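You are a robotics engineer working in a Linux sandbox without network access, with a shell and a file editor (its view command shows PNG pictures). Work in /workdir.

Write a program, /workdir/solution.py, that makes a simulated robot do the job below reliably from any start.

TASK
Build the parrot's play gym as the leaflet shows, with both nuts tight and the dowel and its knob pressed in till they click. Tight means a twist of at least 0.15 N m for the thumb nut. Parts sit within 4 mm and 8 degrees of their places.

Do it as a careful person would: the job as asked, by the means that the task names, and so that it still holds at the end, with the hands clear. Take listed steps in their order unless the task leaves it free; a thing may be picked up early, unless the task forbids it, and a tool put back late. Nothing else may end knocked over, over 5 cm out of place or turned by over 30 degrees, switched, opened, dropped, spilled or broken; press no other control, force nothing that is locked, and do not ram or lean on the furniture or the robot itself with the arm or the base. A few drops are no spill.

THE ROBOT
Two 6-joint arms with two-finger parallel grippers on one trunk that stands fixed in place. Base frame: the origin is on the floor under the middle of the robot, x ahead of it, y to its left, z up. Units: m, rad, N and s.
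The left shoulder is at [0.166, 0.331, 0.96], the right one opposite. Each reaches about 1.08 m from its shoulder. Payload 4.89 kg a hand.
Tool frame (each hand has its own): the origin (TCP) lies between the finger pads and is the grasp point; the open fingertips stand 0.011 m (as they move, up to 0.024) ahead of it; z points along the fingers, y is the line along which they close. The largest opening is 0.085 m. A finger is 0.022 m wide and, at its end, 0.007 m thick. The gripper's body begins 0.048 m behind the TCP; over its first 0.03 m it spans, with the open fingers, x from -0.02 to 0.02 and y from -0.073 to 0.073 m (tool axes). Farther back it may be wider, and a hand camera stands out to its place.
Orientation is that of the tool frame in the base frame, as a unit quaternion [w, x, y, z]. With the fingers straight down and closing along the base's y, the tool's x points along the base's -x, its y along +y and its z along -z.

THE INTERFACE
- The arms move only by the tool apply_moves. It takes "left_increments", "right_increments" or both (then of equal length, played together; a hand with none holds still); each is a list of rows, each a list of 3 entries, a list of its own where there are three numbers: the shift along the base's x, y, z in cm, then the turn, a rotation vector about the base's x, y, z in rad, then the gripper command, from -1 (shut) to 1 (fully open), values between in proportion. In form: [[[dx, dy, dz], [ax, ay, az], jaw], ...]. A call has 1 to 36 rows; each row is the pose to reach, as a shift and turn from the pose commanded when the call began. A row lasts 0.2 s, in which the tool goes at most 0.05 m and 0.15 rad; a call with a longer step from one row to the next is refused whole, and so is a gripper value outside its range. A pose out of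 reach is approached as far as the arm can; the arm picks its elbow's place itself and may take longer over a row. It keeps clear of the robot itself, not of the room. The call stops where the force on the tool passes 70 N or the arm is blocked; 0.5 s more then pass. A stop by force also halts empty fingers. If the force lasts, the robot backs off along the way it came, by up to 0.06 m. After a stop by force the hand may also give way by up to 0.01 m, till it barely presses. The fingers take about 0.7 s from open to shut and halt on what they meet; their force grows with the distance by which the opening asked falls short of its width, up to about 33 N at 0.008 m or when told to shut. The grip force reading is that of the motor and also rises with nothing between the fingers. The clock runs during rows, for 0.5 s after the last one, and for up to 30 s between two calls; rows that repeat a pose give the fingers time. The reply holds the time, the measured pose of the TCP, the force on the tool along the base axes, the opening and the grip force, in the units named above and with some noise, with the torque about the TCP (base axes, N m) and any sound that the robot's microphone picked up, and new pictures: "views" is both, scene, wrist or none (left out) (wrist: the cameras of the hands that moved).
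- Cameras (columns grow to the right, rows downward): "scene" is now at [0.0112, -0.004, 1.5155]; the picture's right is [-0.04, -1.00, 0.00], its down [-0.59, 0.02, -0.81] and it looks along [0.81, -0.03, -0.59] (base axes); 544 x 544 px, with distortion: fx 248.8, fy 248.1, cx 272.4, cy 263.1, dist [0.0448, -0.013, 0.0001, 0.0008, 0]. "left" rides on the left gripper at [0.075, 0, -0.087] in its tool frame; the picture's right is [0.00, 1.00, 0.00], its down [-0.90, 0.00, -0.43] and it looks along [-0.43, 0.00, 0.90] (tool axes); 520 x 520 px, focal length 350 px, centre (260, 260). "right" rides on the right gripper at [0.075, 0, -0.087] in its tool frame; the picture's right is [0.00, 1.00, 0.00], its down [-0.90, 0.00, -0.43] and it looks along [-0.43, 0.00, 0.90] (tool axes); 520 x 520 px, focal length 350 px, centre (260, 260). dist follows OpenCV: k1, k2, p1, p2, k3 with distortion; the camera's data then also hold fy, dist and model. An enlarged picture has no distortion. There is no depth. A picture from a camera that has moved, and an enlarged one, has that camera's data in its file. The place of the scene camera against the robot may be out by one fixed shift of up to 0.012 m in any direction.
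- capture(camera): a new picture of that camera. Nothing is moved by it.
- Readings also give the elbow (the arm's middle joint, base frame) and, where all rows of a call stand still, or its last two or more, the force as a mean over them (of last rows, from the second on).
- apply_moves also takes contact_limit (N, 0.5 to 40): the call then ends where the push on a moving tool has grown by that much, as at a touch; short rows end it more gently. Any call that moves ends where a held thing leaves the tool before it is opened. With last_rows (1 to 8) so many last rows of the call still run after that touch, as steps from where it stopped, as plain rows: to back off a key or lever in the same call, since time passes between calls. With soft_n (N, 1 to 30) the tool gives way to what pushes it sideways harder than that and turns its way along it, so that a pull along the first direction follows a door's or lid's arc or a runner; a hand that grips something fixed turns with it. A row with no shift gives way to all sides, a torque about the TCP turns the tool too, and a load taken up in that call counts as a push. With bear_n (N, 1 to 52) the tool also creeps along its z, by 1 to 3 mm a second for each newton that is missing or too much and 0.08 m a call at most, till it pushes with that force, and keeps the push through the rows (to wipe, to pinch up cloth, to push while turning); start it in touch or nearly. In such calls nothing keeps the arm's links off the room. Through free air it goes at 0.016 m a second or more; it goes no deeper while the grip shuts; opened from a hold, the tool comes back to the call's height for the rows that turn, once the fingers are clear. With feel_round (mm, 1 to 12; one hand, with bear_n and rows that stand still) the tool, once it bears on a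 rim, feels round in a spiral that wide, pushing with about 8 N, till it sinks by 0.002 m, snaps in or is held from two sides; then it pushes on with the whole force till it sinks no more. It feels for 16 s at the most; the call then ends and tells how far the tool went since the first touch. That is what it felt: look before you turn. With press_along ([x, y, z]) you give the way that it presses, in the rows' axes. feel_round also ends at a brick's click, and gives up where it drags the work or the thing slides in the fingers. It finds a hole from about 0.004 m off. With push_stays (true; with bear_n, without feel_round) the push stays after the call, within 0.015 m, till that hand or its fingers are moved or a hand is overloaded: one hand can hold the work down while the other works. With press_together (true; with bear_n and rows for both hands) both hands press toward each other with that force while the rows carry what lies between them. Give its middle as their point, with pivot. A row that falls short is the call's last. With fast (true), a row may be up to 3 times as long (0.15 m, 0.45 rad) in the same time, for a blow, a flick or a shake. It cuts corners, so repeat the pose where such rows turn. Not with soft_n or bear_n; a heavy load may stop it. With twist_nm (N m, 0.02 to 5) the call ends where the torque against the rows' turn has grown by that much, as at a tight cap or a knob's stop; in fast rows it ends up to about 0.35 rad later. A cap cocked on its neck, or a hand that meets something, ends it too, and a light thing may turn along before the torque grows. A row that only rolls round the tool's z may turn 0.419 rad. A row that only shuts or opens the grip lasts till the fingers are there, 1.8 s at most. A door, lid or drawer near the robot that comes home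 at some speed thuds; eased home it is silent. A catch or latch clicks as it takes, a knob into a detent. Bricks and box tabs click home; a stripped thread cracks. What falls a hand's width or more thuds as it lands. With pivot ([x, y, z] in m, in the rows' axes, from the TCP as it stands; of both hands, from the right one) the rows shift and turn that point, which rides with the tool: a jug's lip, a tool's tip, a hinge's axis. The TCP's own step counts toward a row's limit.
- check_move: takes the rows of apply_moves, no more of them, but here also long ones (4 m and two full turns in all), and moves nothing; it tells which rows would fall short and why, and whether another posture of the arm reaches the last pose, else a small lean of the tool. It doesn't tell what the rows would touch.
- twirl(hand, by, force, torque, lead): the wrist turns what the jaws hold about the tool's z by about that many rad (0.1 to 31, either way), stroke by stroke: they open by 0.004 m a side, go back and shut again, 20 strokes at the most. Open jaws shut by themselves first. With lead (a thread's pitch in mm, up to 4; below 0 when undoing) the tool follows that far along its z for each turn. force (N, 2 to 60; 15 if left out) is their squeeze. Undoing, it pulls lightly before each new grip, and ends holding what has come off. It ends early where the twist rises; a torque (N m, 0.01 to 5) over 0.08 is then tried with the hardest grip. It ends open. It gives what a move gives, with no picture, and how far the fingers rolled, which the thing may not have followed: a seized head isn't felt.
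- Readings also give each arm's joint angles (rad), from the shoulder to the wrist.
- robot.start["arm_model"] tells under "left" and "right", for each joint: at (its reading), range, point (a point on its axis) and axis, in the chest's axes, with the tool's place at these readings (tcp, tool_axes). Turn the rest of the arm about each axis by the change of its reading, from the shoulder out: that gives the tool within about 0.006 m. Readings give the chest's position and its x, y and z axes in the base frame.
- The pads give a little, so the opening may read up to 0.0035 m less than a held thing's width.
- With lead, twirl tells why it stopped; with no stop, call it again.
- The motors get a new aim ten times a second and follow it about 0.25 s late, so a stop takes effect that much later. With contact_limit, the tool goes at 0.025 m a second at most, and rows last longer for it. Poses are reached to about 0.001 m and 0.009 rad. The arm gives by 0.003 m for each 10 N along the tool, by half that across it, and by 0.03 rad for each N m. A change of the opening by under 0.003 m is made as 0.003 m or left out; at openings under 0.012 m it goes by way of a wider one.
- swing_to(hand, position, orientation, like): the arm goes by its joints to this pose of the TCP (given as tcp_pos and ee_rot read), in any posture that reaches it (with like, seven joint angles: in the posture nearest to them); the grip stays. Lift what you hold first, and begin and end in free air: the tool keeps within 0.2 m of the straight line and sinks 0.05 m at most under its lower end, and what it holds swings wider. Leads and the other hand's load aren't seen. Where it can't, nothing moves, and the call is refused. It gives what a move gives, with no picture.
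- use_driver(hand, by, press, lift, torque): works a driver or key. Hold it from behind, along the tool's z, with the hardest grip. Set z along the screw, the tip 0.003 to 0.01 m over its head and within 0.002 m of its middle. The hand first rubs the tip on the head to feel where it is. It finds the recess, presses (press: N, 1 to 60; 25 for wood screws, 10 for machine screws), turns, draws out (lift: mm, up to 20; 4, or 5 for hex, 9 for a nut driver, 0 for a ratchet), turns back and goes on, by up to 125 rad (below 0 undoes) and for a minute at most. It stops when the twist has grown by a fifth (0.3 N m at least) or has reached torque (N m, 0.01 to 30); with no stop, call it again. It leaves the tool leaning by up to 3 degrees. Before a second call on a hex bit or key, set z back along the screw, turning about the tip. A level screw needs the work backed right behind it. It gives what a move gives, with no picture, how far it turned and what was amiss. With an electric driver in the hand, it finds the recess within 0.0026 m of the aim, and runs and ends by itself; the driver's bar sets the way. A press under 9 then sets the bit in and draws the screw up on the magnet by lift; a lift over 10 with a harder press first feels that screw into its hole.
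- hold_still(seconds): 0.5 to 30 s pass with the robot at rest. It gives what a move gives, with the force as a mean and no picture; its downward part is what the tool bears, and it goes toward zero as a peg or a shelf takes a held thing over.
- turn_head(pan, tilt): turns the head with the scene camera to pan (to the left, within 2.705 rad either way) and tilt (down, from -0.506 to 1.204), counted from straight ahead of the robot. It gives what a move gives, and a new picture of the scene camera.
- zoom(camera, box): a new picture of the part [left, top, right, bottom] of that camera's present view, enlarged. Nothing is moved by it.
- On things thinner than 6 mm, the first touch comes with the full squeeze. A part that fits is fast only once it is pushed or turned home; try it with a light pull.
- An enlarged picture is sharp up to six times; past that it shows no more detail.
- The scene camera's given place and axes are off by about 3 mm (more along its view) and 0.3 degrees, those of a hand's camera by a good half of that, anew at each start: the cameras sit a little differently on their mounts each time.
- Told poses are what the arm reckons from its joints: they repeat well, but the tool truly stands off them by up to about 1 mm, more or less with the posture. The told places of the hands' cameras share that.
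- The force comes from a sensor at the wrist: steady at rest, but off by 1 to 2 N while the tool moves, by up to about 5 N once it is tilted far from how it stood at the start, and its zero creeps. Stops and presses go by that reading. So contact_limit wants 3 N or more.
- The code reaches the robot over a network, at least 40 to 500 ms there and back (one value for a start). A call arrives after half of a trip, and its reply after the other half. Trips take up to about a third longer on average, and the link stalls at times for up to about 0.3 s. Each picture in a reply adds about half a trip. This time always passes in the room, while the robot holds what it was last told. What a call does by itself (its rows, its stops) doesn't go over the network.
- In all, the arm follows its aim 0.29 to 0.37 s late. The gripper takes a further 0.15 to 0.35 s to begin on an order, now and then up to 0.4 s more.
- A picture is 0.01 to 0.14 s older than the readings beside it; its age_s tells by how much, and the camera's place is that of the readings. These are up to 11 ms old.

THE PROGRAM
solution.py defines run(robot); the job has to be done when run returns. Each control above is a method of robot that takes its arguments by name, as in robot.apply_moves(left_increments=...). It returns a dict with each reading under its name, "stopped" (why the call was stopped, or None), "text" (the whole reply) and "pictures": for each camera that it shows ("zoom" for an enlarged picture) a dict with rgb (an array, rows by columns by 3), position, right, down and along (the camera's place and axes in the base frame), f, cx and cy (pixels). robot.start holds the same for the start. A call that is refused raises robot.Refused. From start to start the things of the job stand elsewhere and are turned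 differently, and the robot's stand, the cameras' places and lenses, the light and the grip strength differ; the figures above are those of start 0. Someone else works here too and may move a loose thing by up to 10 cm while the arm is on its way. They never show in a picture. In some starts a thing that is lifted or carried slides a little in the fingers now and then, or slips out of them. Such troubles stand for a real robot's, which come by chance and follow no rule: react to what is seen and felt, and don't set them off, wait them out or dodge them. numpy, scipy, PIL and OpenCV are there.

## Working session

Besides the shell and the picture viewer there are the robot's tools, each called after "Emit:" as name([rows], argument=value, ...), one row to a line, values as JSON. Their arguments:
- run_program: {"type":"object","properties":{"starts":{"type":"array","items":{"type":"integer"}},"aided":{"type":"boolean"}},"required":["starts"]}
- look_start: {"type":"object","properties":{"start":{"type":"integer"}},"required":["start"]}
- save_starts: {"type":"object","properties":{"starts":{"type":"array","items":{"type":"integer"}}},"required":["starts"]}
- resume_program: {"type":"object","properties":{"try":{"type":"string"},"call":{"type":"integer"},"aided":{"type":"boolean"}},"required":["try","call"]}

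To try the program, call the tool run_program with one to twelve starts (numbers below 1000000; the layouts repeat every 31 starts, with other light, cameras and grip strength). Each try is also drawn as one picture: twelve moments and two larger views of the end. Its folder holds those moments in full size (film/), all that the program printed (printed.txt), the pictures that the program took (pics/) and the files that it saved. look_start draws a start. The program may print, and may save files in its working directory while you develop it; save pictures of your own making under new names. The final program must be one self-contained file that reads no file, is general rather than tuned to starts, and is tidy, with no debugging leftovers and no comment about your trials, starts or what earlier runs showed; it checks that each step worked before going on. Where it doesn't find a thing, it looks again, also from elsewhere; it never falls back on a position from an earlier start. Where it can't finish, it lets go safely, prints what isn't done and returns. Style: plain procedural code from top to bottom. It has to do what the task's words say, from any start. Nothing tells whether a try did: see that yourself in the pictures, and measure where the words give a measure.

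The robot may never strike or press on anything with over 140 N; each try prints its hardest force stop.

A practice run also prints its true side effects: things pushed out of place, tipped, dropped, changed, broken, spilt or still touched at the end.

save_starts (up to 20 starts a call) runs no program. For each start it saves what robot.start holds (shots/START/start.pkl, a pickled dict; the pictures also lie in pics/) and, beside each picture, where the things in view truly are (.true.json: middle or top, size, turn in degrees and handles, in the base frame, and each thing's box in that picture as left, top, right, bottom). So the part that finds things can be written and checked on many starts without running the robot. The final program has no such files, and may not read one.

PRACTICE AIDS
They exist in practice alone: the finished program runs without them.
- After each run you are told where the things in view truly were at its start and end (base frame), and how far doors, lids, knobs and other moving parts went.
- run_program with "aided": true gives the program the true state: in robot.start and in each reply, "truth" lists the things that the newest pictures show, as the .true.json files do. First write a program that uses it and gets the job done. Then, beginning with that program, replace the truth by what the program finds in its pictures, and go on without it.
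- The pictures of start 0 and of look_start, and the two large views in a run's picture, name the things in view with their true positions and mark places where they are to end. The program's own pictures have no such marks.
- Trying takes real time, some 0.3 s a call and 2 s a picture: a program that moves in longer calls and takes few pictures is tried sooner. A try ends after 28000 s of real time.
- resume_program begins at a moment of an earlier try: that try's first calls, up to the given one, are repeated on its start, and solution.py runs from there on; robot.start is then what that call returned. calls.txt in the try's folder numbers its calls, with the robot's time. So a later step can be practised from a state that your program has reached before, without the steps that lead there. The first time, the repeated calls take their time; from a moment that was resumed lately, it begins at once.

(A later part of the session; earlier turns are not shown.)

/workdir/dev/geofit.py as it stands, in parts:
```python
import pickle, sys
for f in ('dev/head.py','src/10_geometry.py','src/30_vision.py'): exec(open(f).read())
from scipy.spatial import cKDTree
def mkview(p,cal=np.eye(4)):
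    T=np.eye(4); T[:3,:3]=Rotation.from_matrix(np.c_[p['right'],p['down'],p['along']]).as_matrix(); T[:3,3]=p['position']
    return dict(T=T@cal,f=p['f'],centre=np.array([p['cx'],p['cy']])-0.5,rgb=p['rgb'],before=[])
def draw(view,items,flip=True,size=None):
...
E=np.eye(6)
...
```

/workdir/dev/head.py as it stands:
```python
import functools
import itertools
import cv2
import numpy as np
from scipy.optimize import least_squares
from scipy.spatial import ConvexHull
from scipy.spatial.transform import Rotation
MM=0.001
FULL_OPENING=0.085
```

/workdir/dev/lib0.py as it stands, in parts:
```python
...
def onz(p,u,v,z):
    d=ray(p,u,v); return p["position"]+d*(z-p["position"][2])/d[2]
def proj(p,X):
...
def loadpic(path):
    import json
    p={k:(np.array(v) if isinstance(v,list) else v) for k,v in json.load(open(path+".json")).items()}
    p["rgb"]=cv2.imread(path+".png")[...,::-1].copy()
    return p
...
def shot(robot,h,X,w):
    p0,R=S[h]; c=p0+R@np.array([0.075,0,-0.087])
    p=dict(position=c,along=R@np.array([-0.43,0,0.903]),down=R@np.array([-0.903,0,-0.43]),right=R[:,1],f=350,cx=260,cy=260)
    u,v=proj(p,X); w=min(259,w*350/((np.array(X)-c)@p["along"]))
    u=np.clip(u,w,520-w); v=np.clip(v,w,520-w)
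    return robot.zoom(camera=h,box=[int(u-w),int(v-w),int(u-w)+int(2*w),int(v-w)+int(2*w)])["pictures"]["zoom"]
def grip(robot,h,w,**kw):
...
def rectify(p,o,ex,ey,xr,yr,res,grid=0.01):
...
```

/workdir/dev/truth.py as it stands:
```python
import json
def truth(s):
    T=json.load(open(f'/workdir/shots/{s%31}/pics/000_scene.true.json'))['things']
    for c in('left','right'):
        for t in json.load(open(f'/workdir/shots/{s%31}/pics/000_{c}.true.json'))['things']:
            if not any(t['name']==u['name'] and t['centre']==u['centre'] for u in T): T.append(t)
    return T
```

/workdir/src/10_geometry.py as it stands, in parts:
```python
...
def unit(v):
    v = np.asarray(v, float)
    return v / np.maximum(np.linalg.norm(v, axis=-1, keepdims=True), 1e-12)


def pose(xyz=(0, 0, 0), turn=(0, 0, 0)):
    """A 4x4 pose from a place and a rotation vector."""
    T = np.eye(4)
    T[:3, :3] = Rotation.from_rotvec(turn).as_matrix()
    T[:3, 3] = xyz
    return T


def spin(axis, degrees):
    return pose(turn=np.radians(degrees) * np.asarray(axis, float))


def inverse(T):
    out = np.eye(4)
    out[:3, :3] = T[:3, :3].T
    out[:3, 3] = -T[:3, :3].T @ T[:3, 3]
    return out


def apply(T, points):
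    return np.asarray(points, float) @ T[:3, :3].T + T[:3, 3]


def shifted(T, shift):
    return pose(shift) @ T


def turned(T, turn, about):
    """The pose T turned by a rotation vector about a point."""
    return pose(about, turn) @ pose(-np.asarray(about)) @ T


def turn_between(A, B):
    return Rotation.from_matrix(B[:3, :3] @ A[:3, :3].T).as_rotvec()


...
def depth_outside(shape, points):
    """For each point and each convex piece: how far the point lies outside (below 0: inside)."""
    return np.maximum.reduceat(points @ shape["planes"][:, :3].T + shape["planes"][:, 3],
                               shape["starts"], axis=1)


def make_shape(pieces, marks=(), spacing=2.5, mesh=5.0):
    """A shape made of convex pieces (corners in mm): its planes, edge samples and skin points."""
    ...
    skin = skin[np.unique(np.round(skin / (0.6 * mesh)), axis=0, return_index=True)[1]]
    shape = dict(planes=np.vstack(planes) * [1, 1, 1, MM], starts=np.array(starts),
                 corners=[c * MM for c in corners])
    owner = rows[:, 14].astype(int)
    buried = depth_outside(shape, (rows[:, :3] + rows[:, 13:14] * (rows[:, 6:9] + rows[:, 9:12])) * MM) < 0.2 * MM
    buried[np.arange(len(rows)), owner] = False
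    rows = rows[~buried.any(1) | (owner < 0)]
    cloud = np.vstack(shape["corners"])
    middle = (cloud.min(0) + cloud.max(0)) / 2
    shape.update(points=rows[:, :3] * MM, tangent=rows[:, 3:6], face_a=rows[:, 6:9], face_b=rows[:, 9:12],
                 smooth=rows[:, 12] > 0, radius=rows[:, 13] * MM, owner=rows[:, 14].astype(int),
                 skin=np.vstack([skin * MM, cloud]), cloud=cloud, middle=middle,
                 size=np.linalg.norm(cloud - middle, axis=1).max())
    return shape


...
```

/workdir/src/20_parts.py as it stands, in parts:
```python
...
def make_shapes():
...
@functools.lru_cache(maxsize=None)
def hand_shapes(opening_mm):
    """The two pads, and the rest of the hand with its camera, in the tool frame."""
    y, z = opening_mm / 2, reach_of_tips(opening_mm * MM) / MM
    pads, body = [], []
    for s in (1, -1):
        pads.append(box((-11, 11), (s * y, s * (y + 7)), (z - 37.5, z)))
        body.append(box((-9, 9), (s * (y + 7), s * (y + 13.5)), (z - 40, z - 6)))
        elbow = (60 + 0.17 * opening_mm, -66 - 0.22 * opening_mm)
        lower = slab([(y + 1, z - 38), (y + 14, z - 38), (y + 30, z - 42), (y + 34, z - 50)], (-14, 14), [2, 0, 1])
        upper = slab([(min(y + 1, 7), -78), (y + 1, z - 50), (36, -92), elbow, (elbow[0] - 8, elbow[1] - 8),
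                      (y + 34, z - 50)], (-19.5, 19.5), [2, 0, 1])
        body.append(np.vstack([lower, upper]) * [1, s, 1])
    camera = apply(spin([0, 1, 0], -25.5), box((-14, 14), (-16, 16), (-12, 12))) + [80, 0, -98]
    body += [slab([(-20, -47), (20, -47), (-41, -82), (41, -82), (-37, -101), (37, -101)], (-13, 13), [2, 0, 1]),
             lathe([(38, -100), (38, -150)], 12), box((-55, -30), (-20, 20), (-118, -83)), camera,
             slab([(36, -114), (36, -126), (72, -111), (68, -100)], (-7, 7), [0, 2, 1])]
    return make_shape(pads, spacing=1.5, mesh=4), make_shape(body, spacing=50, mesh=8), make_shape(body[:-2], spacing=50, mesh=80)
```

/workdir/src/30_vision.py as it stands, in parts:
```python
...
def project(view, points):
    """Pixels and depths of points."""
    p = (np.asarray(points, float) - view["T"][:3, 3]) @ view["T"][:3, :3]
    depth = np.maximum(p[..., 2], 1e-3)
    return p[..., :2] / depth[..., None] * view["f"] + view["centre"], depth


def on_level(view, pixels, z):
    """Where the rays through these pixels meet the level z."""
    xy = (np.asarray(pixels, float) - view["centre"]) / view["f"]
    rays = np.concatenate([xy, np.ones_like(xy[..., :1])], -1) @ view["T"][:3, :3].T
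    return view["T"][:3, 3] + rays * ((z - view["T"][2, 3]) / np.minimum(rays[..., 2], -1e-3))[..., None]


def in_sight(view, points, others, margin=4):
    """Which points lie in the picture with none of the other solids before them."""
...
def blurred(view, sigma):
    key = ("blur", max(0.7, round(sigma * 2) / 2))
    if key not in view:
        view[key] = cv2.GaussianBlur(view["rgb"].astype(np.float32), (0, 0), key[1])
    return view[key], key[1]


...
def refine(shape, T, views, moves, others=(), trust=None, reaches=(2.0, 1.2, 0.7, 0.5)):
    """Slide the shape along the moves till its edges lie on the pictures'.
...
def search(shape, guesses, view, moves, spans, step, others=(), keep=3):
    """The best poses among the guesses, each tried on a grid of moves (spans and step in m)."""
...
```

View /workdir/dev/a.png

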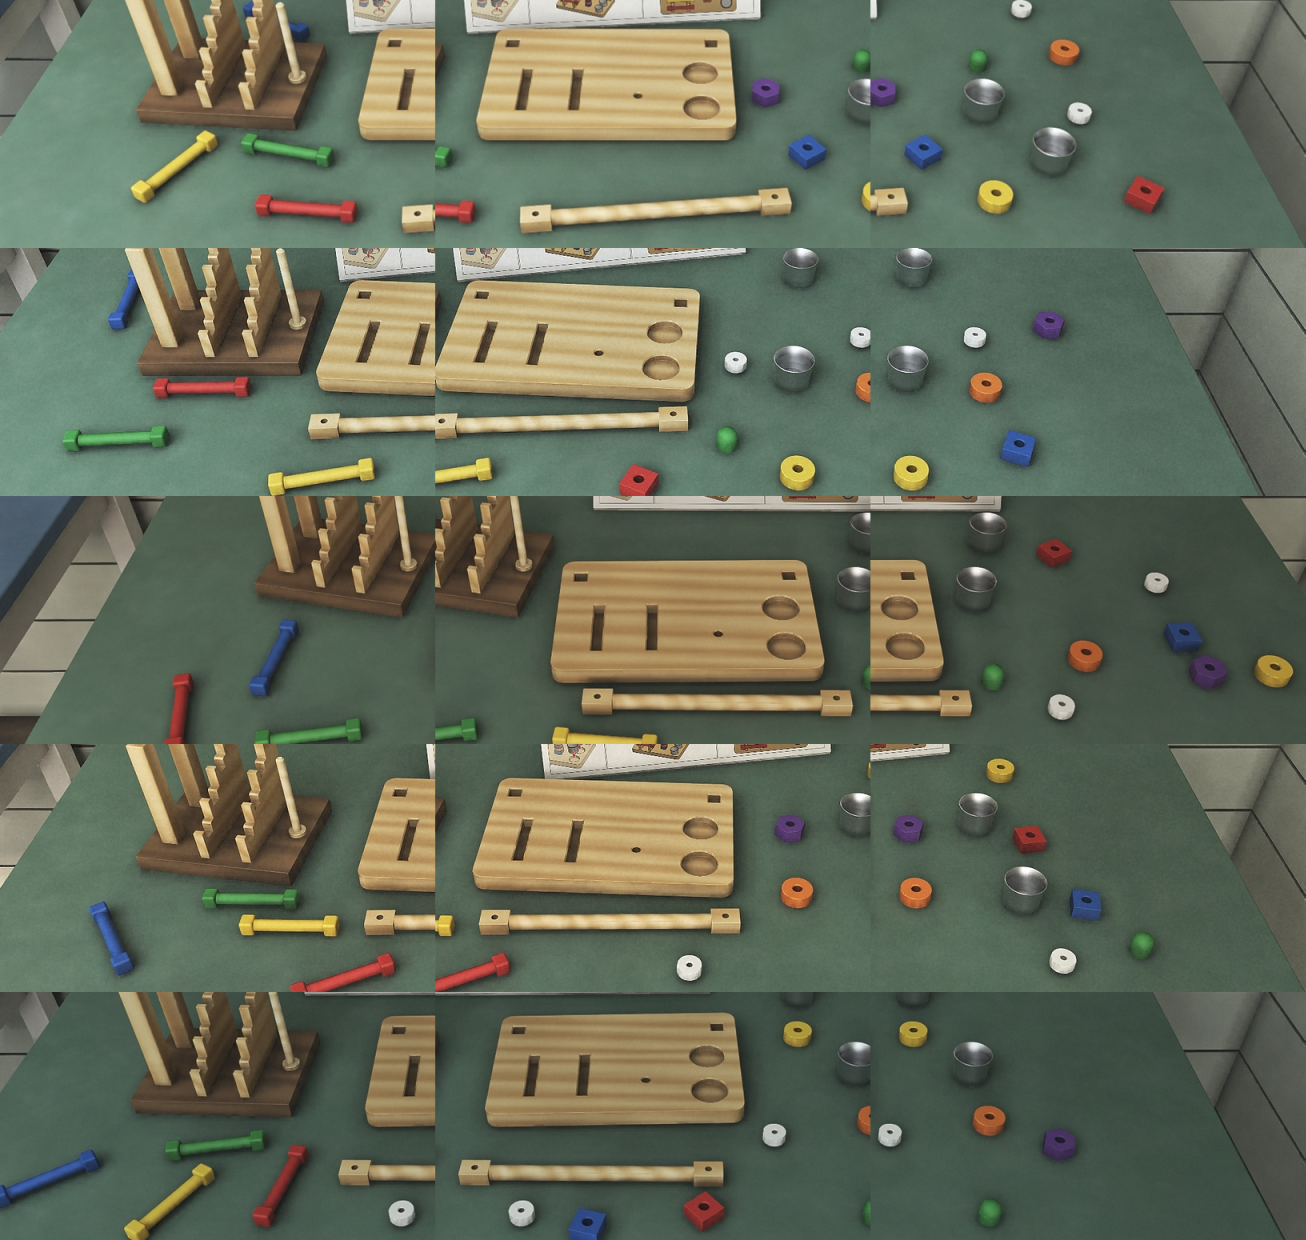

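```bash
cd /workdir; cat > dev/col2.py <<'EOF'
import sys; sys.path.insert(0,'dev')
from geofit import *
from lib0 import loadpic
from truth import truth
import glob,time
exec(open('src/20_parts.py').read())
np.set_printoptions(precision=2,suppress=True,linewidth=150)
SH=make_shapes()
def mask(sh,T,v):
    m=np.zeros(v['rgb'].shape[:2],np.uint8)
    for c in sh['corners']: cv2.fillConvexPoly(m,cv2.convexHull(np.round(project(v,apply(T,c))[0]).astype(np.int32)),1)
    return m
K={'base':'base','long':'perch','rung':'rung','purple':'hexagon','block':'block','wheel':'wheel','cup':'cup','post':'post'}
st={}; tabs=[]
for s in [0,2,3,4,5,6,7,8,9,10]:
    V=[mkview(loadpic(f[:-4])) for f in sorted(glob.glob(f'runs/005_start{s}/pics/*zoom.png'))[1:]]
    errs=[]
    for v in V:
        L=np.log(v['rgb'].astype(float)+4); F=np.stack([L[...,0]-L[...,1],L[...,2]-L[...,1],np.log(v['rgb'].max(2)+4.)],-1)
        g=(F[...,0]<-0.1)&(F[...,0]>-0.6)&(F[...,1]<0)&(F[...,1]>-0.35)
        tab=np.median(F[g],0); tabs.append(tab); F=F-tab
        st.setdefault('table',[]).append(F[g][::20])
        for t in truth(s):
            k=[K[w] for w in K if w in t['name']]
            if not k: continue
            k=k[0]; T=pose([*t['centre'][:2],{'rung':0.7495,'post':0.761}.get(k,0.74)],[0,0,np.radians(t['yaw']+90)])
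            if not in_sight(v,apply(T,SH[k]['cloud']),[]).all(): continue
            T1=search(SH[k],[T],v,E[[0,1]],[.025,.02],.0015)[0]
            T1,q,n=refine(SH[k],T1,[v],E[[0,1,5]],trust=[.01,.01,.03])
            errs.append([*((T1-T)[:2,3]*1000),q])
            if q>0.7:
                m=cv2.erode(mask(SH[k],T1,v),np.ones((3,3)))>0
                st.setdefault(t['name'],[]).append(F[m])
                if k=='post':
                    for nm,off in(('rackc',0),):
                        pass
    errs=np.array(errs); print(s,np.median(errs,0),errs[:,:2].std(0),errs[:,2].min().round(2),tab)
for k,x in st.items():
    med=np.array([np.median(a,0) for a in x]); x=np.vstack(x)
    print(f'{k:18s}','ang',np.percentile(np.degrees(np.arctan2(x[:,1]-.15,x[:,0]-.30)),[5,50,95]).round(),'R',np.percentile(x[:,0],[5,50,95]),'B',np.percentile(x[:,1],[5,50,95]),'L',np.percentile(x[:,2],[5,50,95]))
EOF
python3 dev/col2.py
```

```text
0 [17.64  8.21  0.88] [3.12 3.08] 0.46 [-0.22 -0.14  4.7 ]
2 [-4.94 -8.    0.86] [0.73 1.58] 0.65 [-0.18 -0.14  4.5 ]
3 [9.33 8.65 0.92] [1.02 2.  ] 0.63 [-0.23 -0.13  4.72]
4 [-4.97 -0.59  0.89] [1.02 0.58] 0.69 [-0.18 -0.13  4.51]
5 [8.96 6.47 0.91] [2.07 3.11] 0.7 [-0.16 -0.17  4.41]
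6 [6.3  1.66 0.92] [1.43 1.24] 0.68 [-0.25 -0.08  4.55]
7 [7.38 9.16 0.93] [1.21 1.25] 0.73 [-0.19 -0.17  4.57]
8 [-4.34  7.08  0.91] [1.56 1.89] 0.51 [-0.17 -0.17  4.57]
9 [16.28 -9.89  0.89] [4.28 4.01] 0.62 [-0.22 -0.13  4.42]
10 [5.23 6.01 0.94] [1.28 0.8 ] 0.73 [-0.23 -0.04  4.51]
table              ang [-157. -153. -149.] R [-0.03  0.    0.04] B [-0.02  0.    0.03] L [-0.29  0.    0.16]
perch post         ang [-97. -77. -64.] R [0.27 0.39 0.47] B [-0.29 -0.19 -0.06] L [-0.43  0.36  0.69]
red rung           ang [-15.  -5.  -2.] R [0.69 1.14 1.26] B [0.03 0.08 0.12] L [-0.34  0.39  0.61]
yellow rung        ang [-93. -88. -83.] R [0.27 0.32 0.4 ] B [-0.8  -0.68 -0.4 ] L [-0.22  0.56  0.91]
green rung         ang [-144. -140. -138.] R [-0.43 -0.34 -0.14] B [-0.48 -0.39 -0.19] L [-0.65  0.13  0.41]
long perch         ang [-97. -87. -76.] R [0.27 0.32 0.4 ] B [-0.26 -0.17 -0.07] L [0.25 0.69 0.85]
blue chew block    ang [129. 133. 137.] R [-0.25 -0.18 -0.05] B [0.52 0.67 0.73] L [-0.35  0.3   0.49]
purple chew block  ang [66. 69. 76.] R [0.4  0.53 0.59] B [0.56 0.73 0.82] L [-0.43  0.13  0.32]
orange chew wheel  ang [-57. -52. -44.] R [0.66 0.77 0.84] B [-0.56 -0.45 -0.25] L [-0.08  0.69  0.8 ]
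yellow chew wheel  ang [-90. -87. -83.] R [0.3  0.34 0.4 ] B [-0.85 -0.74 -0.5 ] L [0.02 0.7  0.83]
red chew block     ang [-9. -5. -2.] R [0.86 1.17 1.28] B [0.03 0.07 0.12] L [-0.28  0.44  0.6 ]
feed cup           ang [-177. -157.  176.] R [0.02 0.15 0.2 ] B [0.01 0.09 0.16] L [-0.43 -0.16  0.79]
play gym base      ang [-89. -81. -73.] R [0.31 0.36 0.42] B [-0.28 -0.22 -0.13] L [-0.02  0.62  0.74]
blue rung          ang [129. 133. 144.] R [-0.24 -0.16 -0.01] B [0.38 0.66 0.72] L [-0.51  0.28  0.5 ]
```

```bash
cd /workdir; cat > dev/fing.py <<'EOF'
import sys; sys.path.insert(0,'dev')
from geofit import *
exec(open('src/20_parts.py').read())
np.set_printoptions(precision=2,suppress=True,linewidth=150)
D=pickle.load(open('runs/007_start1/geo1.pkl','rb')); cal,Tb=pickle.load(open('dev/cal1.pkl','rb'))
ims=[]
for t,h,p,(P,R),o in D:
    if t!='fingers': continue
    T=np.eye(4); T[:3,:3]=R; T[:3,3]=P
    v=mkview(p,cal[h]); print(o,(inverse(T)@mkview(p)['T'])[:3,3]*1000)
    pads=hand_shapes(round(o*1000,1))[0]
    k=3; v2=dict(v,rgb=cv2.resize((255*(v['rgb']/255.)**.7).astype(np.uint8),None,fx=k,fy=k,interpolation=cv2.INTER_CUBIC),f=v['f']*k,centre=(v['centre']+.5)*k-.5)
    im=draw(v2,[(pads,T)],flip=False)
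    u=int(project(v2,apply(T,[0,o/2,0.0]))[0][0])
    ims.append(im[800:1400,u-200:u+250])
cv2.imwrite('dev/a.png',np.hstack([ims[0],ims[2],ims[4]]))
EOF
python3 dev/fing.py
```

```text
0.0851 [ 74.92   0.48 -86.66]
0.0605 [ 74.92   0.48 -86.56]
0.0403 [ 74.92   0.58 -86.56]
0.0203 [ 74.92   0.58 -86.66]
0.0 [ 74.92   0.48 -86.66]
```

View /workdir/dev/a.png

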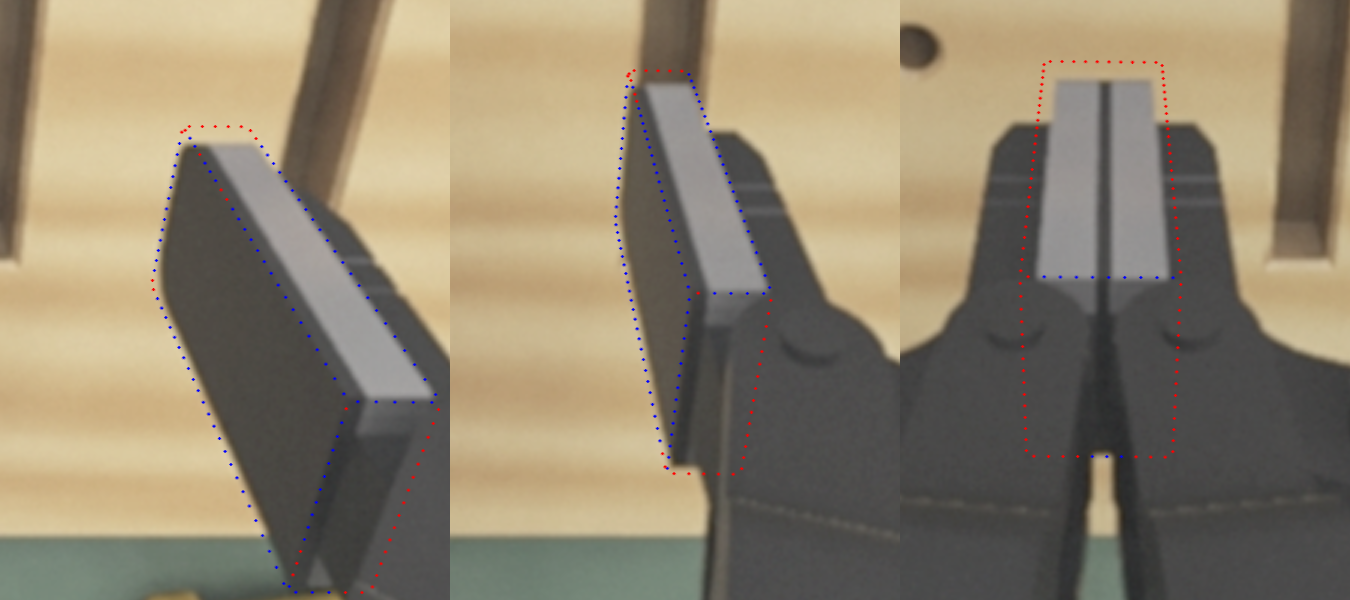

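```bash
cd /workdir; cat > src/00_head.py <<'EOF'
"""Builds the parrot's play gym as its leaflet shows.

Every part has a shape model that is fitted to the edges in the pictures: to find it, to see how it
sits in the fingers, and to check it once it is built in. Grips and routes are chosen by reach and
by clearance from everything that has been seen.
"""
import functools
import itertools

import cv2
import numpy as np
from scipy.spatial import ConvexHull
from scipy.spatial.transform import Rotation

MM = 0.001
FULL_OPENING = 0.085
HANDS = ("left", "right")
X, Y, Z = np.eye(3)
MOVES = np.eye(6)                    # shifts along x, y, z, then turns about them
FLAT_MOVES = MOVES[[0, 1, 5]]

JOB = {}                             # the robot, its newest readings and its calibration
THINGS = {}                          # what is known of each thing, by name


class Mishap(Exception):
    """A step went wrong in a way that looking and trying again may mend."""


EOF
cat > src/40_motion.py <<'EOF'
# ---------------------------------------------------------------- the arms

def call(action, **arguments):
    reply = getattr(JOB["robot"], action)(**arguments)
    if "left_tcp_pos" in reply:
        JOB["reading"] = reply
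    return reply


def reading(hand, what):
    return np.array(JOB["reading"][f"{hand}_{what}"], float)


def tool(hand):
    w, x, y, z = reading(hand, "ee_rot")
    return pose(reading(hand, "tcp_pos"), Rotation.from_quat([x, y, z, w]).as_rotvec())


def pointing(xyz, yaw=0.0, pitch=0.0):
    """A tool pose with the fingers down, tipped forward by pitch and swung left by yaw (degrees)."""
    return pose(xyz) @ spin(Z, yaw) @ spin(Y, 180 - pitch)


def wrist_frame(hand, place, fingers):
    """For tool places and finger directions: the wrist's middle, the arm's plane and its fifth axis."""
    side = 1 if hand == "left" else -1
    wrist = place - 0.242 * fingers
    dx, dy = wrist[..., 0] - 0.06, wrist[..., 1] - 0.42 * side
    angle = np.arctan2(dy, dx) + side * np.arcsin(np.minimum(0.134 / np.hypot(dx, dy), 1))
    across = np.stack([-np.sin(angle), np.cos(angle), 0 * angle], -1)
    return wrist, across, unit(np.cross(fingers, across))


def posture(hand, T):
    """How the arm stands at tool poses T: its stretch, its last joint and where its links lie."""
    side = 1 if hand == "left" else -1
    fingers, back = T[..., :3, 2], -T[..., :3, 0]
    wrist, across, fifth = wrist_frame(hand, T[..., :3, 3], fingers)
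    shoulder, knuckle = np.array([0.06, 0.42 * side, 0.96]), wrist - 0.1 * fifth
    span = knuckle + 0.134 * side * across - shoulder
    stretch = np.linalg.norm(span, axis=-1)
    roll = np.arctan2((np.cross(fifth, back) * fingers).sum(-1), (fifth * back).sum(-1))
    on_span = (stretch ** 2 + 0.425 ** 2 - 0.392 ** 2) / (2 * stretch)
    elbow = (shoulder + unit(span) * on_span[..., None]
             + unit(np.cross(span, across)) * np.sqrt(np.maximum(0.425 ** 2 - on_span ** 2, 0))[..., None])
    forearm = unit(shoulder + span - elbow)
    fit = ((stretch > 0.24) & (np.abs((fingers * across).sum(-1)) < 0.88) & (np.abs(roll) < 2.97)
           & ((forearm * fifth).sum(-1) > -0.75) & ((forearm * fingers).sum(-1) > -0.6))
    return dict(stretch=np.where(fit, stretch, 9.0), roll=roll,
                chain=[wrist + 0.09 * fingers, wrist, knuckle, shoulder + span, elbow])


def in_reach(hand, T):
    return posture(hand, T)["stretch"] < MAX_STRETCH


def rolled(hand, place, fingers, roll):
    """The tool pose with this place, finger direction and angle of the last joint."""
    fifth = wrist_frame(hand, place, fingers)[2]
    x = -(fifth * np.cos(roll) + np.cross(fingers, fifth) * np.sin(roll))
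    return np.vstack([np.c_[x, np.cross(fingers, x), fingers, place], [0, 0, 0, 1]])


def gap_between(A, B):
    """The distance between two poses, in rows."""
    return max(np.linalg.norm(A[:3, 3] - B[:3, 3]) / 0.04, np.linalg.norm(turn_between(A, B)) / 0.13)


def line(A, B, step=0.04):
    """Poses on the straight way from A to B, A left out."""
    shift, turn = B[:3, 3] - A[:3, 3], turn_between(A, B)
    count = int(max(np.linalg.norm(shift) / step, gap_between(A, B))) + 1
    return [shifted(turned(A, turn * k / count, A[:3, 3]), shift * k / count) for k in range(1, count + 1)]


def sweep(hand, A, B):
    """Poses from A to B, A left out, with the last joint turning evenly and so within its range."""
    rolls = [posture(hand, T)["roll"] for T in (A, B)]
    count = int(max(gap_between(A, B), abs(rolls[1] - rolls[0]) / 0.13)) + 1
    while True:
        poses = [rolled(hand, A[:3, 3] * (1 - t) + B[:3, 3] * t, unit(A[:3, 2] * (1 - t) + B[:3, 2] * t),
                        rolls[0] * (1 - t) + rolls[1] * t) for t in np.arange(1, count + 1) / count]
        worst = max(map(gap_between, [A] + poses, poses))
        if worst < 1.1 or count > 150:
            return poses
        count = int(count * worst) + 1


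def held_by(hand):
    return next((name for name, thing in THINGS.items() if thing["hand"] == hand), None)


def check_hold(hand):
    """Bring the held thing's pose up to date; if it has left the fingers, say so."""
    name = held_by(hand)
    if name is None:
        return
    thing = THINGS[name]
    thing["T"] = tool(hand) @ thing["in_hand"]
    if reading(hand, "opening") < thing["width"] - 0.0045:
        thing.update(hand=None, last=thing["T"], T=None)
        JOB["jaw"][hand] = 0.0
        raise Mishap(f"the {name} has slipped out of the fingers")


def play(hand, poses, **options):
    """Run through tool poses; returns why the arm stopped early, or None."""
    jaw = float(np.clip(2 * JOB["jaw"][hand] / FULL_OPENING - 1, -1, 1))
    for first in range(0, len(poses), 35):
        aim, part = JOB["aim"][hand], poses[first:first + 35]
        rows = [[(100 * (T[:3, 3] - aim[:3, 3])).tolist(), turn_between(aim, T).tolist(), jaw] for T in part]
        reply = call("apply_moves", **{hand + "_increments": rows}, **options)
        JOB["aim"][hand] = tool(hand) if reply["stopped"] else part[-1]
        check_hold(hand)
        if reply["stopped"]:
            return reply["stopped"]
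    return None


def glide(hand, poses):
    """Run through poses in free air and come to rest at the last."""
    JOB["aim"][hand] = tool(hand)
    stopped = play(hand, poses + poses[-1:])
    if stopped:
        raise Mishap(f"the {hand} arm was stopped: {stopped}")


def go_straight(hand, T, step=0.02):
    glide(hand, line(tool(hand), T, step))


def set_jaw(hand, opening):
    JOB["jaw"][hand] = opening
    play(hand, [JOB["aim"][hand]])


# ---------------------------------------------------------------- clearance and routes

def solids(skip=()):
    """All that stands about, as (shape, pose, margin)."""
    return [(thing["shape"], thing["T"], 0.0) for name, thing in THINGS.items()
            if thing["T"] is not None and thing["hand"] is None and name not in skip]


def near_depth(shape, T, points, limit):
    """How far the nearest of the points lies outside the shape, up to a limit."""
    points = (points - T[:3, 3]) @ T[:3, :3]
    points = points[((points > shape["low"] - limit) & (points < shape["high"] + limit)).all(1)]
    return min(limit, depth_outside(shape, points).min()) if len(points) else limit


def room(shape, T, others, limit):
    """The shape's clearance from the other solids, up to a limit."""
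    skin, middle = apply(T, shape["skin"]), apply(T, shape["middle"])
    low, high = skin.min(0) - limit, skin.max(0) + limit
    for other, U, _ in others:
        if np.linalg.norm(apply(U, other["middle"]) - middle) < shape["size"] + other["size"] + limit:
            cloud = apply(U, other["cloud"])
            if (cloud.max(0) > low).all() and (cloud.min(0) < high).all():
                limit = near_depth(other, U, skin, limit)
                if limit > 0:
                    limit = near_depth(shape, T, apply(U, other["skin"]), limit)
                if limit <= 0:
                    break
    return limit


def link_balls(hand, T):
    chain = posture(hand, T)["chain"]
    return np.vstack([np.linspace(a, b, 8 if b is chain[-1] else 3) for a, b in zip(chain, chain[1:])])


def hand_room(hand, T, opening, others, limit=0.02, load=None):
    """The clearance of the arm, the hand and its load (shape, pose in the hand) at the tool pose T."""
    balls = link_balls(hand, T)
    other_hand = HANDS[hand == "left"]
    other_arm = np.vstack([link_balls(other_hand, tool(other_hand)), tool(other_hand)[:3, 3]])
    limit = min(limit, balls[:, 2].min() - LINK_RADIUS - JOB["table"],
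                balls[:, 1].min() - LINK_RADIUS - JOB["right end"],
                np.linalg.norm(balls[:, None] - other_arm, axis=2).min() - 3 * LINK_RADIUS)
    for shape, U, _ in others:
        if np.linalg.norm(balls - apply(U, shape["middle"]), axis=1).min() < shape["size"] + LINK_RADIUS + limit:
            limit = near_depth(shape, U, balls, limit + LINK_RADIUS) - LINK_RADIUS
    pads, body = hand_shapes(int(round(opening / MM)))
    for shape, U in [(pads, T), (body, T)] + ([(load[0], T @ load[1])] if load else []):
        if limit > 0:
            limit = room(shape, U, others, limit)
    return min(limit, apply(T, body["cloud"])[:, 2].min() - JOB["table"] + 2 * MM)


def drawn_in(hand, T):
    """The pose T, drawn towards the shoulder as far as its reach asks."""
    towards = unit([0.06 - T[0, 3], (0.42 if hand == "left" else -0.42) - T[1, 3], 0])
    for distance in np.arange(0, 0.3, 0.01):
        if posture(hand, shifted(T, towards * distance))["stretch"] < MAX_STRETCH - 0.01:
            return shifted(T, towards * distance)
    return T


def route(hand, goal):
    """Poses that lead to the goal clear of all that is known, or None."""
    start, others, name = tool(hand), solids(), held_by(hand)
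    load = (THINGS[name]["shape"], THINGS[name]["in_hand"]) if name else None
    opening = float(reading(hand, "opening"))

    def spare(T, limit):
        floor = [apply(T @ U, shape["cloud"])[:, 2].min() - JOB["table"]
                 for shape, U in [(hand_shapes(0)[0], np.eye(4))] + ([load] if load else [])]
        return min(hand_room(hand, T, opening, others, limit, load), *floor)

    ends = [(T[:3, 3], spare(T, 0.02) - 1.5 * MM) for T in (start, goal)]
    most = max(MAX_STRETCH + 0.005, posture(hand, start)["stretch"] + 0.002)

    def clear(poses):
        if posture(hand, np.array(poses))["stretch"].max() > most:
            return False
        dense = [T for A, B in zip([start] + poses, poses) for T in line(A, B, 0.015)]
        for k in np.argsort(np.arange(len(dense)) * 0.618 % 1):
            need = min(0.016, *[own + 0.1 * np.linalg.norm(dense[k][:3, 3] - end) for end, own in ends])
            if spare(dense[k], 0.017) < need:
                return False
        return True

    def raised(T, z):
        return drawn_in(hand, shifted(T, Z * max(0.0, z - T[2, 3])))

    lowest = min(start[2, 3], goal[2, 3])
    plans = [[]] + [[raised(start, z), raised(goal, z)] for z in np.arange(lowest + 0.02, 1.22, 0.03)]
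    luck = np.random.default_rng(0)
    for _ in range(80):
        a, b = [raised(shifted(T, luck.uniform([-0.12, -0.08, 0], [0.02, 0.08, 0])), T[2, 3] + luck.uniform(0, 0.25))
                for T in (start, goal)]
        middle = pointing((a[:3, 3] + b[:3, 3]) / 2 + luck.uniform([-0.2, -0.1, 0], [0, 0.1, 0.1]), 0, 20)
        plans.append([a, drawn_in(hand, middle), b] if luck.random() < 0.4 else [a, b])
    for plan in plans:
        stops = [start] + plan + [goal]
        poses = [T for A, B in zip(stops, stops[1:]) if gap_between(A, B) > 1e-3 or B is goal
                 for T in sweep(hand, A, B)]
        if clear(poses):
            return poses
    return None


def travel(hand, goal):
    if goal is not PARKED[hand]:
        park(HANDS[hand == "left"])
    poses = route(hand, goal)
    if poses is None:
        raise Mishap(f"the {hand} arm finds no clear way")
    glide(hand, poses)


def park(hand):
    if gap_between(tool(hand), PARKED[hand]) > 0.5:
        travel(hand, PARKED[hand])


EOF
cat > src/35_const.py <<'EOF'
MAX_STRETCH = 0.806                  # shoulder to wrist; the arm is straight at 0.817
LINK_RADIUS = 0.055
PARKED = {}


EOF
cat > src/50_finding.py <<'EOF'
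# ---------------------------------------------------------------- taking pictures

TINTS = {"table": (0, 0), "wood": (0.35, -0.19), "brown": (0.62, -0.16), "red": (1.1, 0.07), "yellow": (0.33, -0.66),
         "green": (-0.3, -0.35), "blue": (-0.16, 0.62), "purple": (0.52, 0.68), "orange": (0.76, -0.45),
         "grey": (0.19, 0.12)}       # log(red / green) and log(blue / green), less those of the table top


def told_pose(picture):
    axes = np.c_[picture["right"], picture["down"], picture["along"]]
    return pose(picture["position"], Rotation.from_matrix(axes).as_rotvec())


def as_view(camera, picture):
    view = dict(camera=camera, rgb=picture["rgb"], f=picture["f"], told=told_pose(picture), before=[],
                centre=np.array([picture["cx"], picture["cy"]]) - 0.5)
    view["T"] = view["told"] @ JOB["correction"][camera]
    if camera in HANDS:
        view["tool"] = view["told"] @ inverse(JOB["mount"][camera])
        pads, body = hand_shapes(int(round(float(reading(camera, "opening")) / MM)), False)
        view["before"] = [(pads, view["tool"], 1.2 * MM), (body, view["tool"], 1.5 * MM)]
    return view


def lens(camera, T=None):
    """The camera's whole view, without a picture; for a hand's camera, as from the tool pose T."""
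    picture = JOB["lens"][camera]
    view = as_view(camera, picture)
    if camera in HANDS:
        T = tool(camera) if T is None else T
        view.update(T=T @ JOB["mount"][camera] @ JOB["correction"][camera],
                    before=[(shape, T, grow) for shape, _, grow in view["before"]])
    return view


def look(camera, points=None, margin=0.012):
    """A picture of these points, enlarged as far as they allow."""
    whole = lens(camera)
    size = whole["rgb"].shape[0]
    if points is None:
        return as_view(camera, call("capture", camera=camera)["pictures"][camera])
    pixels, depth = project(whole, points)
    pad = margin * whole["f"] / np.median(depth)
    low, high = np.clip(pixels.min(0) - pad, 0, size), np.clip(pixels.max(0) + pad, 0, size)
    width = int(np.clip((high - low).max(), size / 5.5, size - 2))
    left, top = np.clip((low + high - width) / 2, 0, size - width).astype(int).tolist()
    return as_view(camera, call("zoom", camera=camera, box=[left, top, left + width, top + width])["pictures"]["zoom"])


def viewpoint(hand, target, distance, yaw, pitch):
    """The tool pose from which the hand's camera has the target just clear of the fingers."""
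    T = pointing((0, 0, 0), yaw, pitch)
    return shifted(T, target - apply(T @ JOB["mount"][hand], distance * unit([0, -0.12, 1])))


def tints(view):
    """The index into TINTS of each pixel, and its brightness against the table's."""
    if "tints" not in view:
        logs = np.log(blurred(view, 0.7)[0] + 4)
        values = np.dstack([logs[..., 0] - logs[..., 1], logs[..., 2] - logs[..., 1], logs.max(2)])
        green = (values[..., 0] < -0.08) & (values[..., 0] > -0.4) & (values[..., 1] < 0.03) & (values[..., 1] > -0.3)
        if green.mean() > 0.12 or view["camera"] not in JOB["table tint"]:
            JOB["table tint"][view["camera"]] = np.median(values[green], 0) if green.any() else [-0.2, -0.13, 4.55]
        values -= JOB["table tint"][view["camera"]]
        apart = np.stack([np.hypot(values[..., 0] - a, values[..., 1] - b) for a, b in TINTS.values()])
        view["tints"] = apart.argmin(0), values[..., 2]
    return view["tints"]


def painted(view, colour):
    """Which pixels have this colour."""
    index, light = tints(view)
    mask = index == list(TINTS).index("grey" if colour in ("white", "steel") else colour)
    if colour == "white":
        return mask & (light > 0.3)
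    return mask & (light > -0.75) if colour == "steel" else mask


def silhouette(view, shape, T):
    mask = np.zeros(view["rgb"].shape[:2], np.uint8)
    for corners in shape["corners"]:
        pixels, depth = project(view, apply(T, corners))
        if depth.min() > 0.02:
            cv2.fillConvexPoly(mask, cv2.convexHull(np.round(pixels).astype(np.int32)), 1)
    return mask > 0


def colour_share(view, thing, T, others):
    """How much of the thing is in sight at this pose, and how much of that has its colour."""
    points = apply(T, 0.85 * thing["shape"]["skin"] + 0.15 * thing["shape"]["cores"])
    points = points[::1 + len(points) // 300]
    seen = in_sight(view, points, others)
    if not seen.any():
        return 0.0, 0.0
    u, v = np.round(project(view, points[seen])[0]).astype(int).T
    return seen.mean(), painted(view, thing["colour"])[v, u].mean()


# ---------------------------------------------------------------- finding things

def resting(thing, upright_only=False):
    """The ways in which the thing can lie on a level at the origin, with the turn that repeats each."""
    ways = []
    for T, period in KINDS[thing["kind"]]["rests"][:1 if upright_only else None]:
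        cloud = apply(T, thing["shape"]["cloud"])
        ways.append((shifted(T, [*-(cloud.min(0) + cloud.max(0))[:2] / 2, -cloud[:, 2].min()]), period))
    return ways


def level_under(point):
    """The height of the table, or of the board that lies on it at this place."""
    for name in ("base", "rack"):
        board = THINGS[name]
        if board["T"] is not None and (np.abs(apply(inverse(board["T"]), point)[:2]) < board["shape"]["high"][:2]).all():
            return board["T"][2, 3] + board["shape"]["high"][2]
    return JOB["table"]


def likeness(name, T, view, moves=FLAT_MOVES, trust=None):
    """Fit the thing from this pose; returns the pose and how well the picture bears it out (0 to 1)."""
    thing, others = THINGS[name], solids([name])
    others = [solid for solid in others if solid[0]["size"] > 0.06
              or np.linalg.norm(apply(solid[1], solid[0]["middle"]) - apply(T, thing["shape"]["middle"])) > 0.012]
    T, share, count = refine(thing["shape"], T, [view], moves, others, trust)
    in_view, coloured = colour_share(view, thing, T, others)
    if count < 15 or in_view < 0.2:
        return T, 0.0
    return T, share * min(1.0, coloured / KINDS[thing["kind"]]["tinted"]) * min(1.0, 0.6 + in_view)


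def find_in(view, name, upright_only=True):
    """Search the whole view for a thing; returns its likeliest pose and likeness."""
    thing, others = THINGS[name], solids([name])
    shape, mask = thing["shape"], painted(view, thing["colour"])
    for other_name, other in THINGS.items():
        lies_on = not upright_only and other_name in ("base", "rack")
        if other_name != name and other["T"] is not None and not lies_on and (
                other["colour"] == thing["colour"] or other["kind"] in ("leaflet", "cup", "nut")):
            mask = mask & ~(cv2.dilate(silhouette(view, other["shape"], other["T"]).astype(np.uint8), np.ones((7, 7))) > 0)
    mask = cv2.morphologyEx(mask.astype(np.uint8), cv2.MORPH_OPEN, np.ones((3, 3)))
    count, blobs, stats, _ = cv2.connectedComponentsWithStats(cv2.morphologyEx(mask, cv2.MORPH_CLOSE, np.ones((5, 5))))
    best = (None, 0.0)
    for blob in 1 + np.argsort(-stats[1:, 4])[:8]:
        pixels = np.argwhere(blobs == blob)[:, ::-1]
        level = level_under(on_level(view, pixels.mean(0), JOB["table"] + 0.025))
        for rest, period in resting(thing, upright_only):
            spots = on_level(view, pixels, level + apply(rest, shape["middle"])[2])
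            middle = (spots.min(0) + spots.max(0)) / 2
            scale = view["f"] / project(view, middle)[1]
            if not on_table(middle) or len(pixels) < 0.12 * KINDS[thing["kind"]]["area"] * (scale * MM) ** 2:
                continue
            extent = np.ptp(spots, axis=0)[:2] / 2
            spans = np.minimum(np.abs(extent.max() - shape["size"]) + 0.008, 0.2) * np.ones(2)
            step = float(np.clip(shape["size"] / 25, 1.5 * MM, 4 * MM))
            yaws = np.arange(0, period, np.degrees(2 * step / shape["size"])) if period else [0]
            guesses = [pose([*middle[:2], level]) @ spin(Z, yaw) @ rest for yaw in yaws]
            for T in search(shape, guesses, view, MOVES[:2], spans, step, others):
                T = refine(shape, T, [view], FLAT_MOVES, others, reaches=(2 * step / MM, step / MM))[0]
                best = max(best, likeness(name, T, view), key=lambda found: found[1])
    return best


def on_table(point, margin=0.0):
    return cv2.pointPolygonTest(JOB["table outline"], (float(point[0]), float(point[1])), True) > margin


EOF
python3 - <<'EOF'
import re
s=open('src/10_geometry.py').read()
s=s.replace('''skin=np.vstack([skin * MM, cloud]), cloud=cloud, middle=middle,
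''','''skin=skin, cores=np.array([c.mean(0) for c in shape["corners"]])[depth_outside(shape, skin).argmin(1)],
                 cloud=cloud, middle=middle, low=cloud.min(0), high=cloud.max(0),
''').replace('''    middle = (cloud.min(0) + cloud.max(0)) / 2
''','''    middle, skin = (cloud.min(0) + cloud.max(0)) / 2, np.vstack([skin * MM, cloud])
''')
open('src/10_geometry.py','w').write(s)
s=open('src/20_parts.py').read()
s=s.replace('def hand_shapes(opening_mm):','def hand_shapes(opening_mm, with_camera=True):')
s=s.replace('''    return make_shape(pads, spacing=1.5, mesh=4), make_shape(body, spacing=50, mesh=8), make_shape(body[:-2], spacing=50, mesh=80)''','''    return make_shape(pads, spacing=50, mesh=5), make_shape(body if with_camera else body[:-2], spacing=50, mesh=10)''')
open('src/20_parts.py','w').write(s)
EOF
cat > dev/wall.py <<'EOF'
import sys; sys.path.insert(0,'dev')
from lib0 import *
ims=[]
for s in (0,5):
    p=loadpic(f'runs/005_start{s}/pics/006_scene')
    K=np.array([[p['f'],0,p['cx']],[0,p['fy'],p['cy']],[0,0,1]]); p['rgb']=cv2.undistort(p['rgb'],K,p['dist'])
    for z in (0.74,0.0):
        ims.append(rectify(p,[0,0,z],[0,-1,0],[1,0,0],(-1.0,1.3),(0.3,1.9),0.003,0.2))
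cv2.imwrite('dev/a.png',np.vstack([np.hstack(ims[:2]),np.hstack(ims[2:])]))
EOF
python3 dev/wall.py
```

```text
(no output)
```

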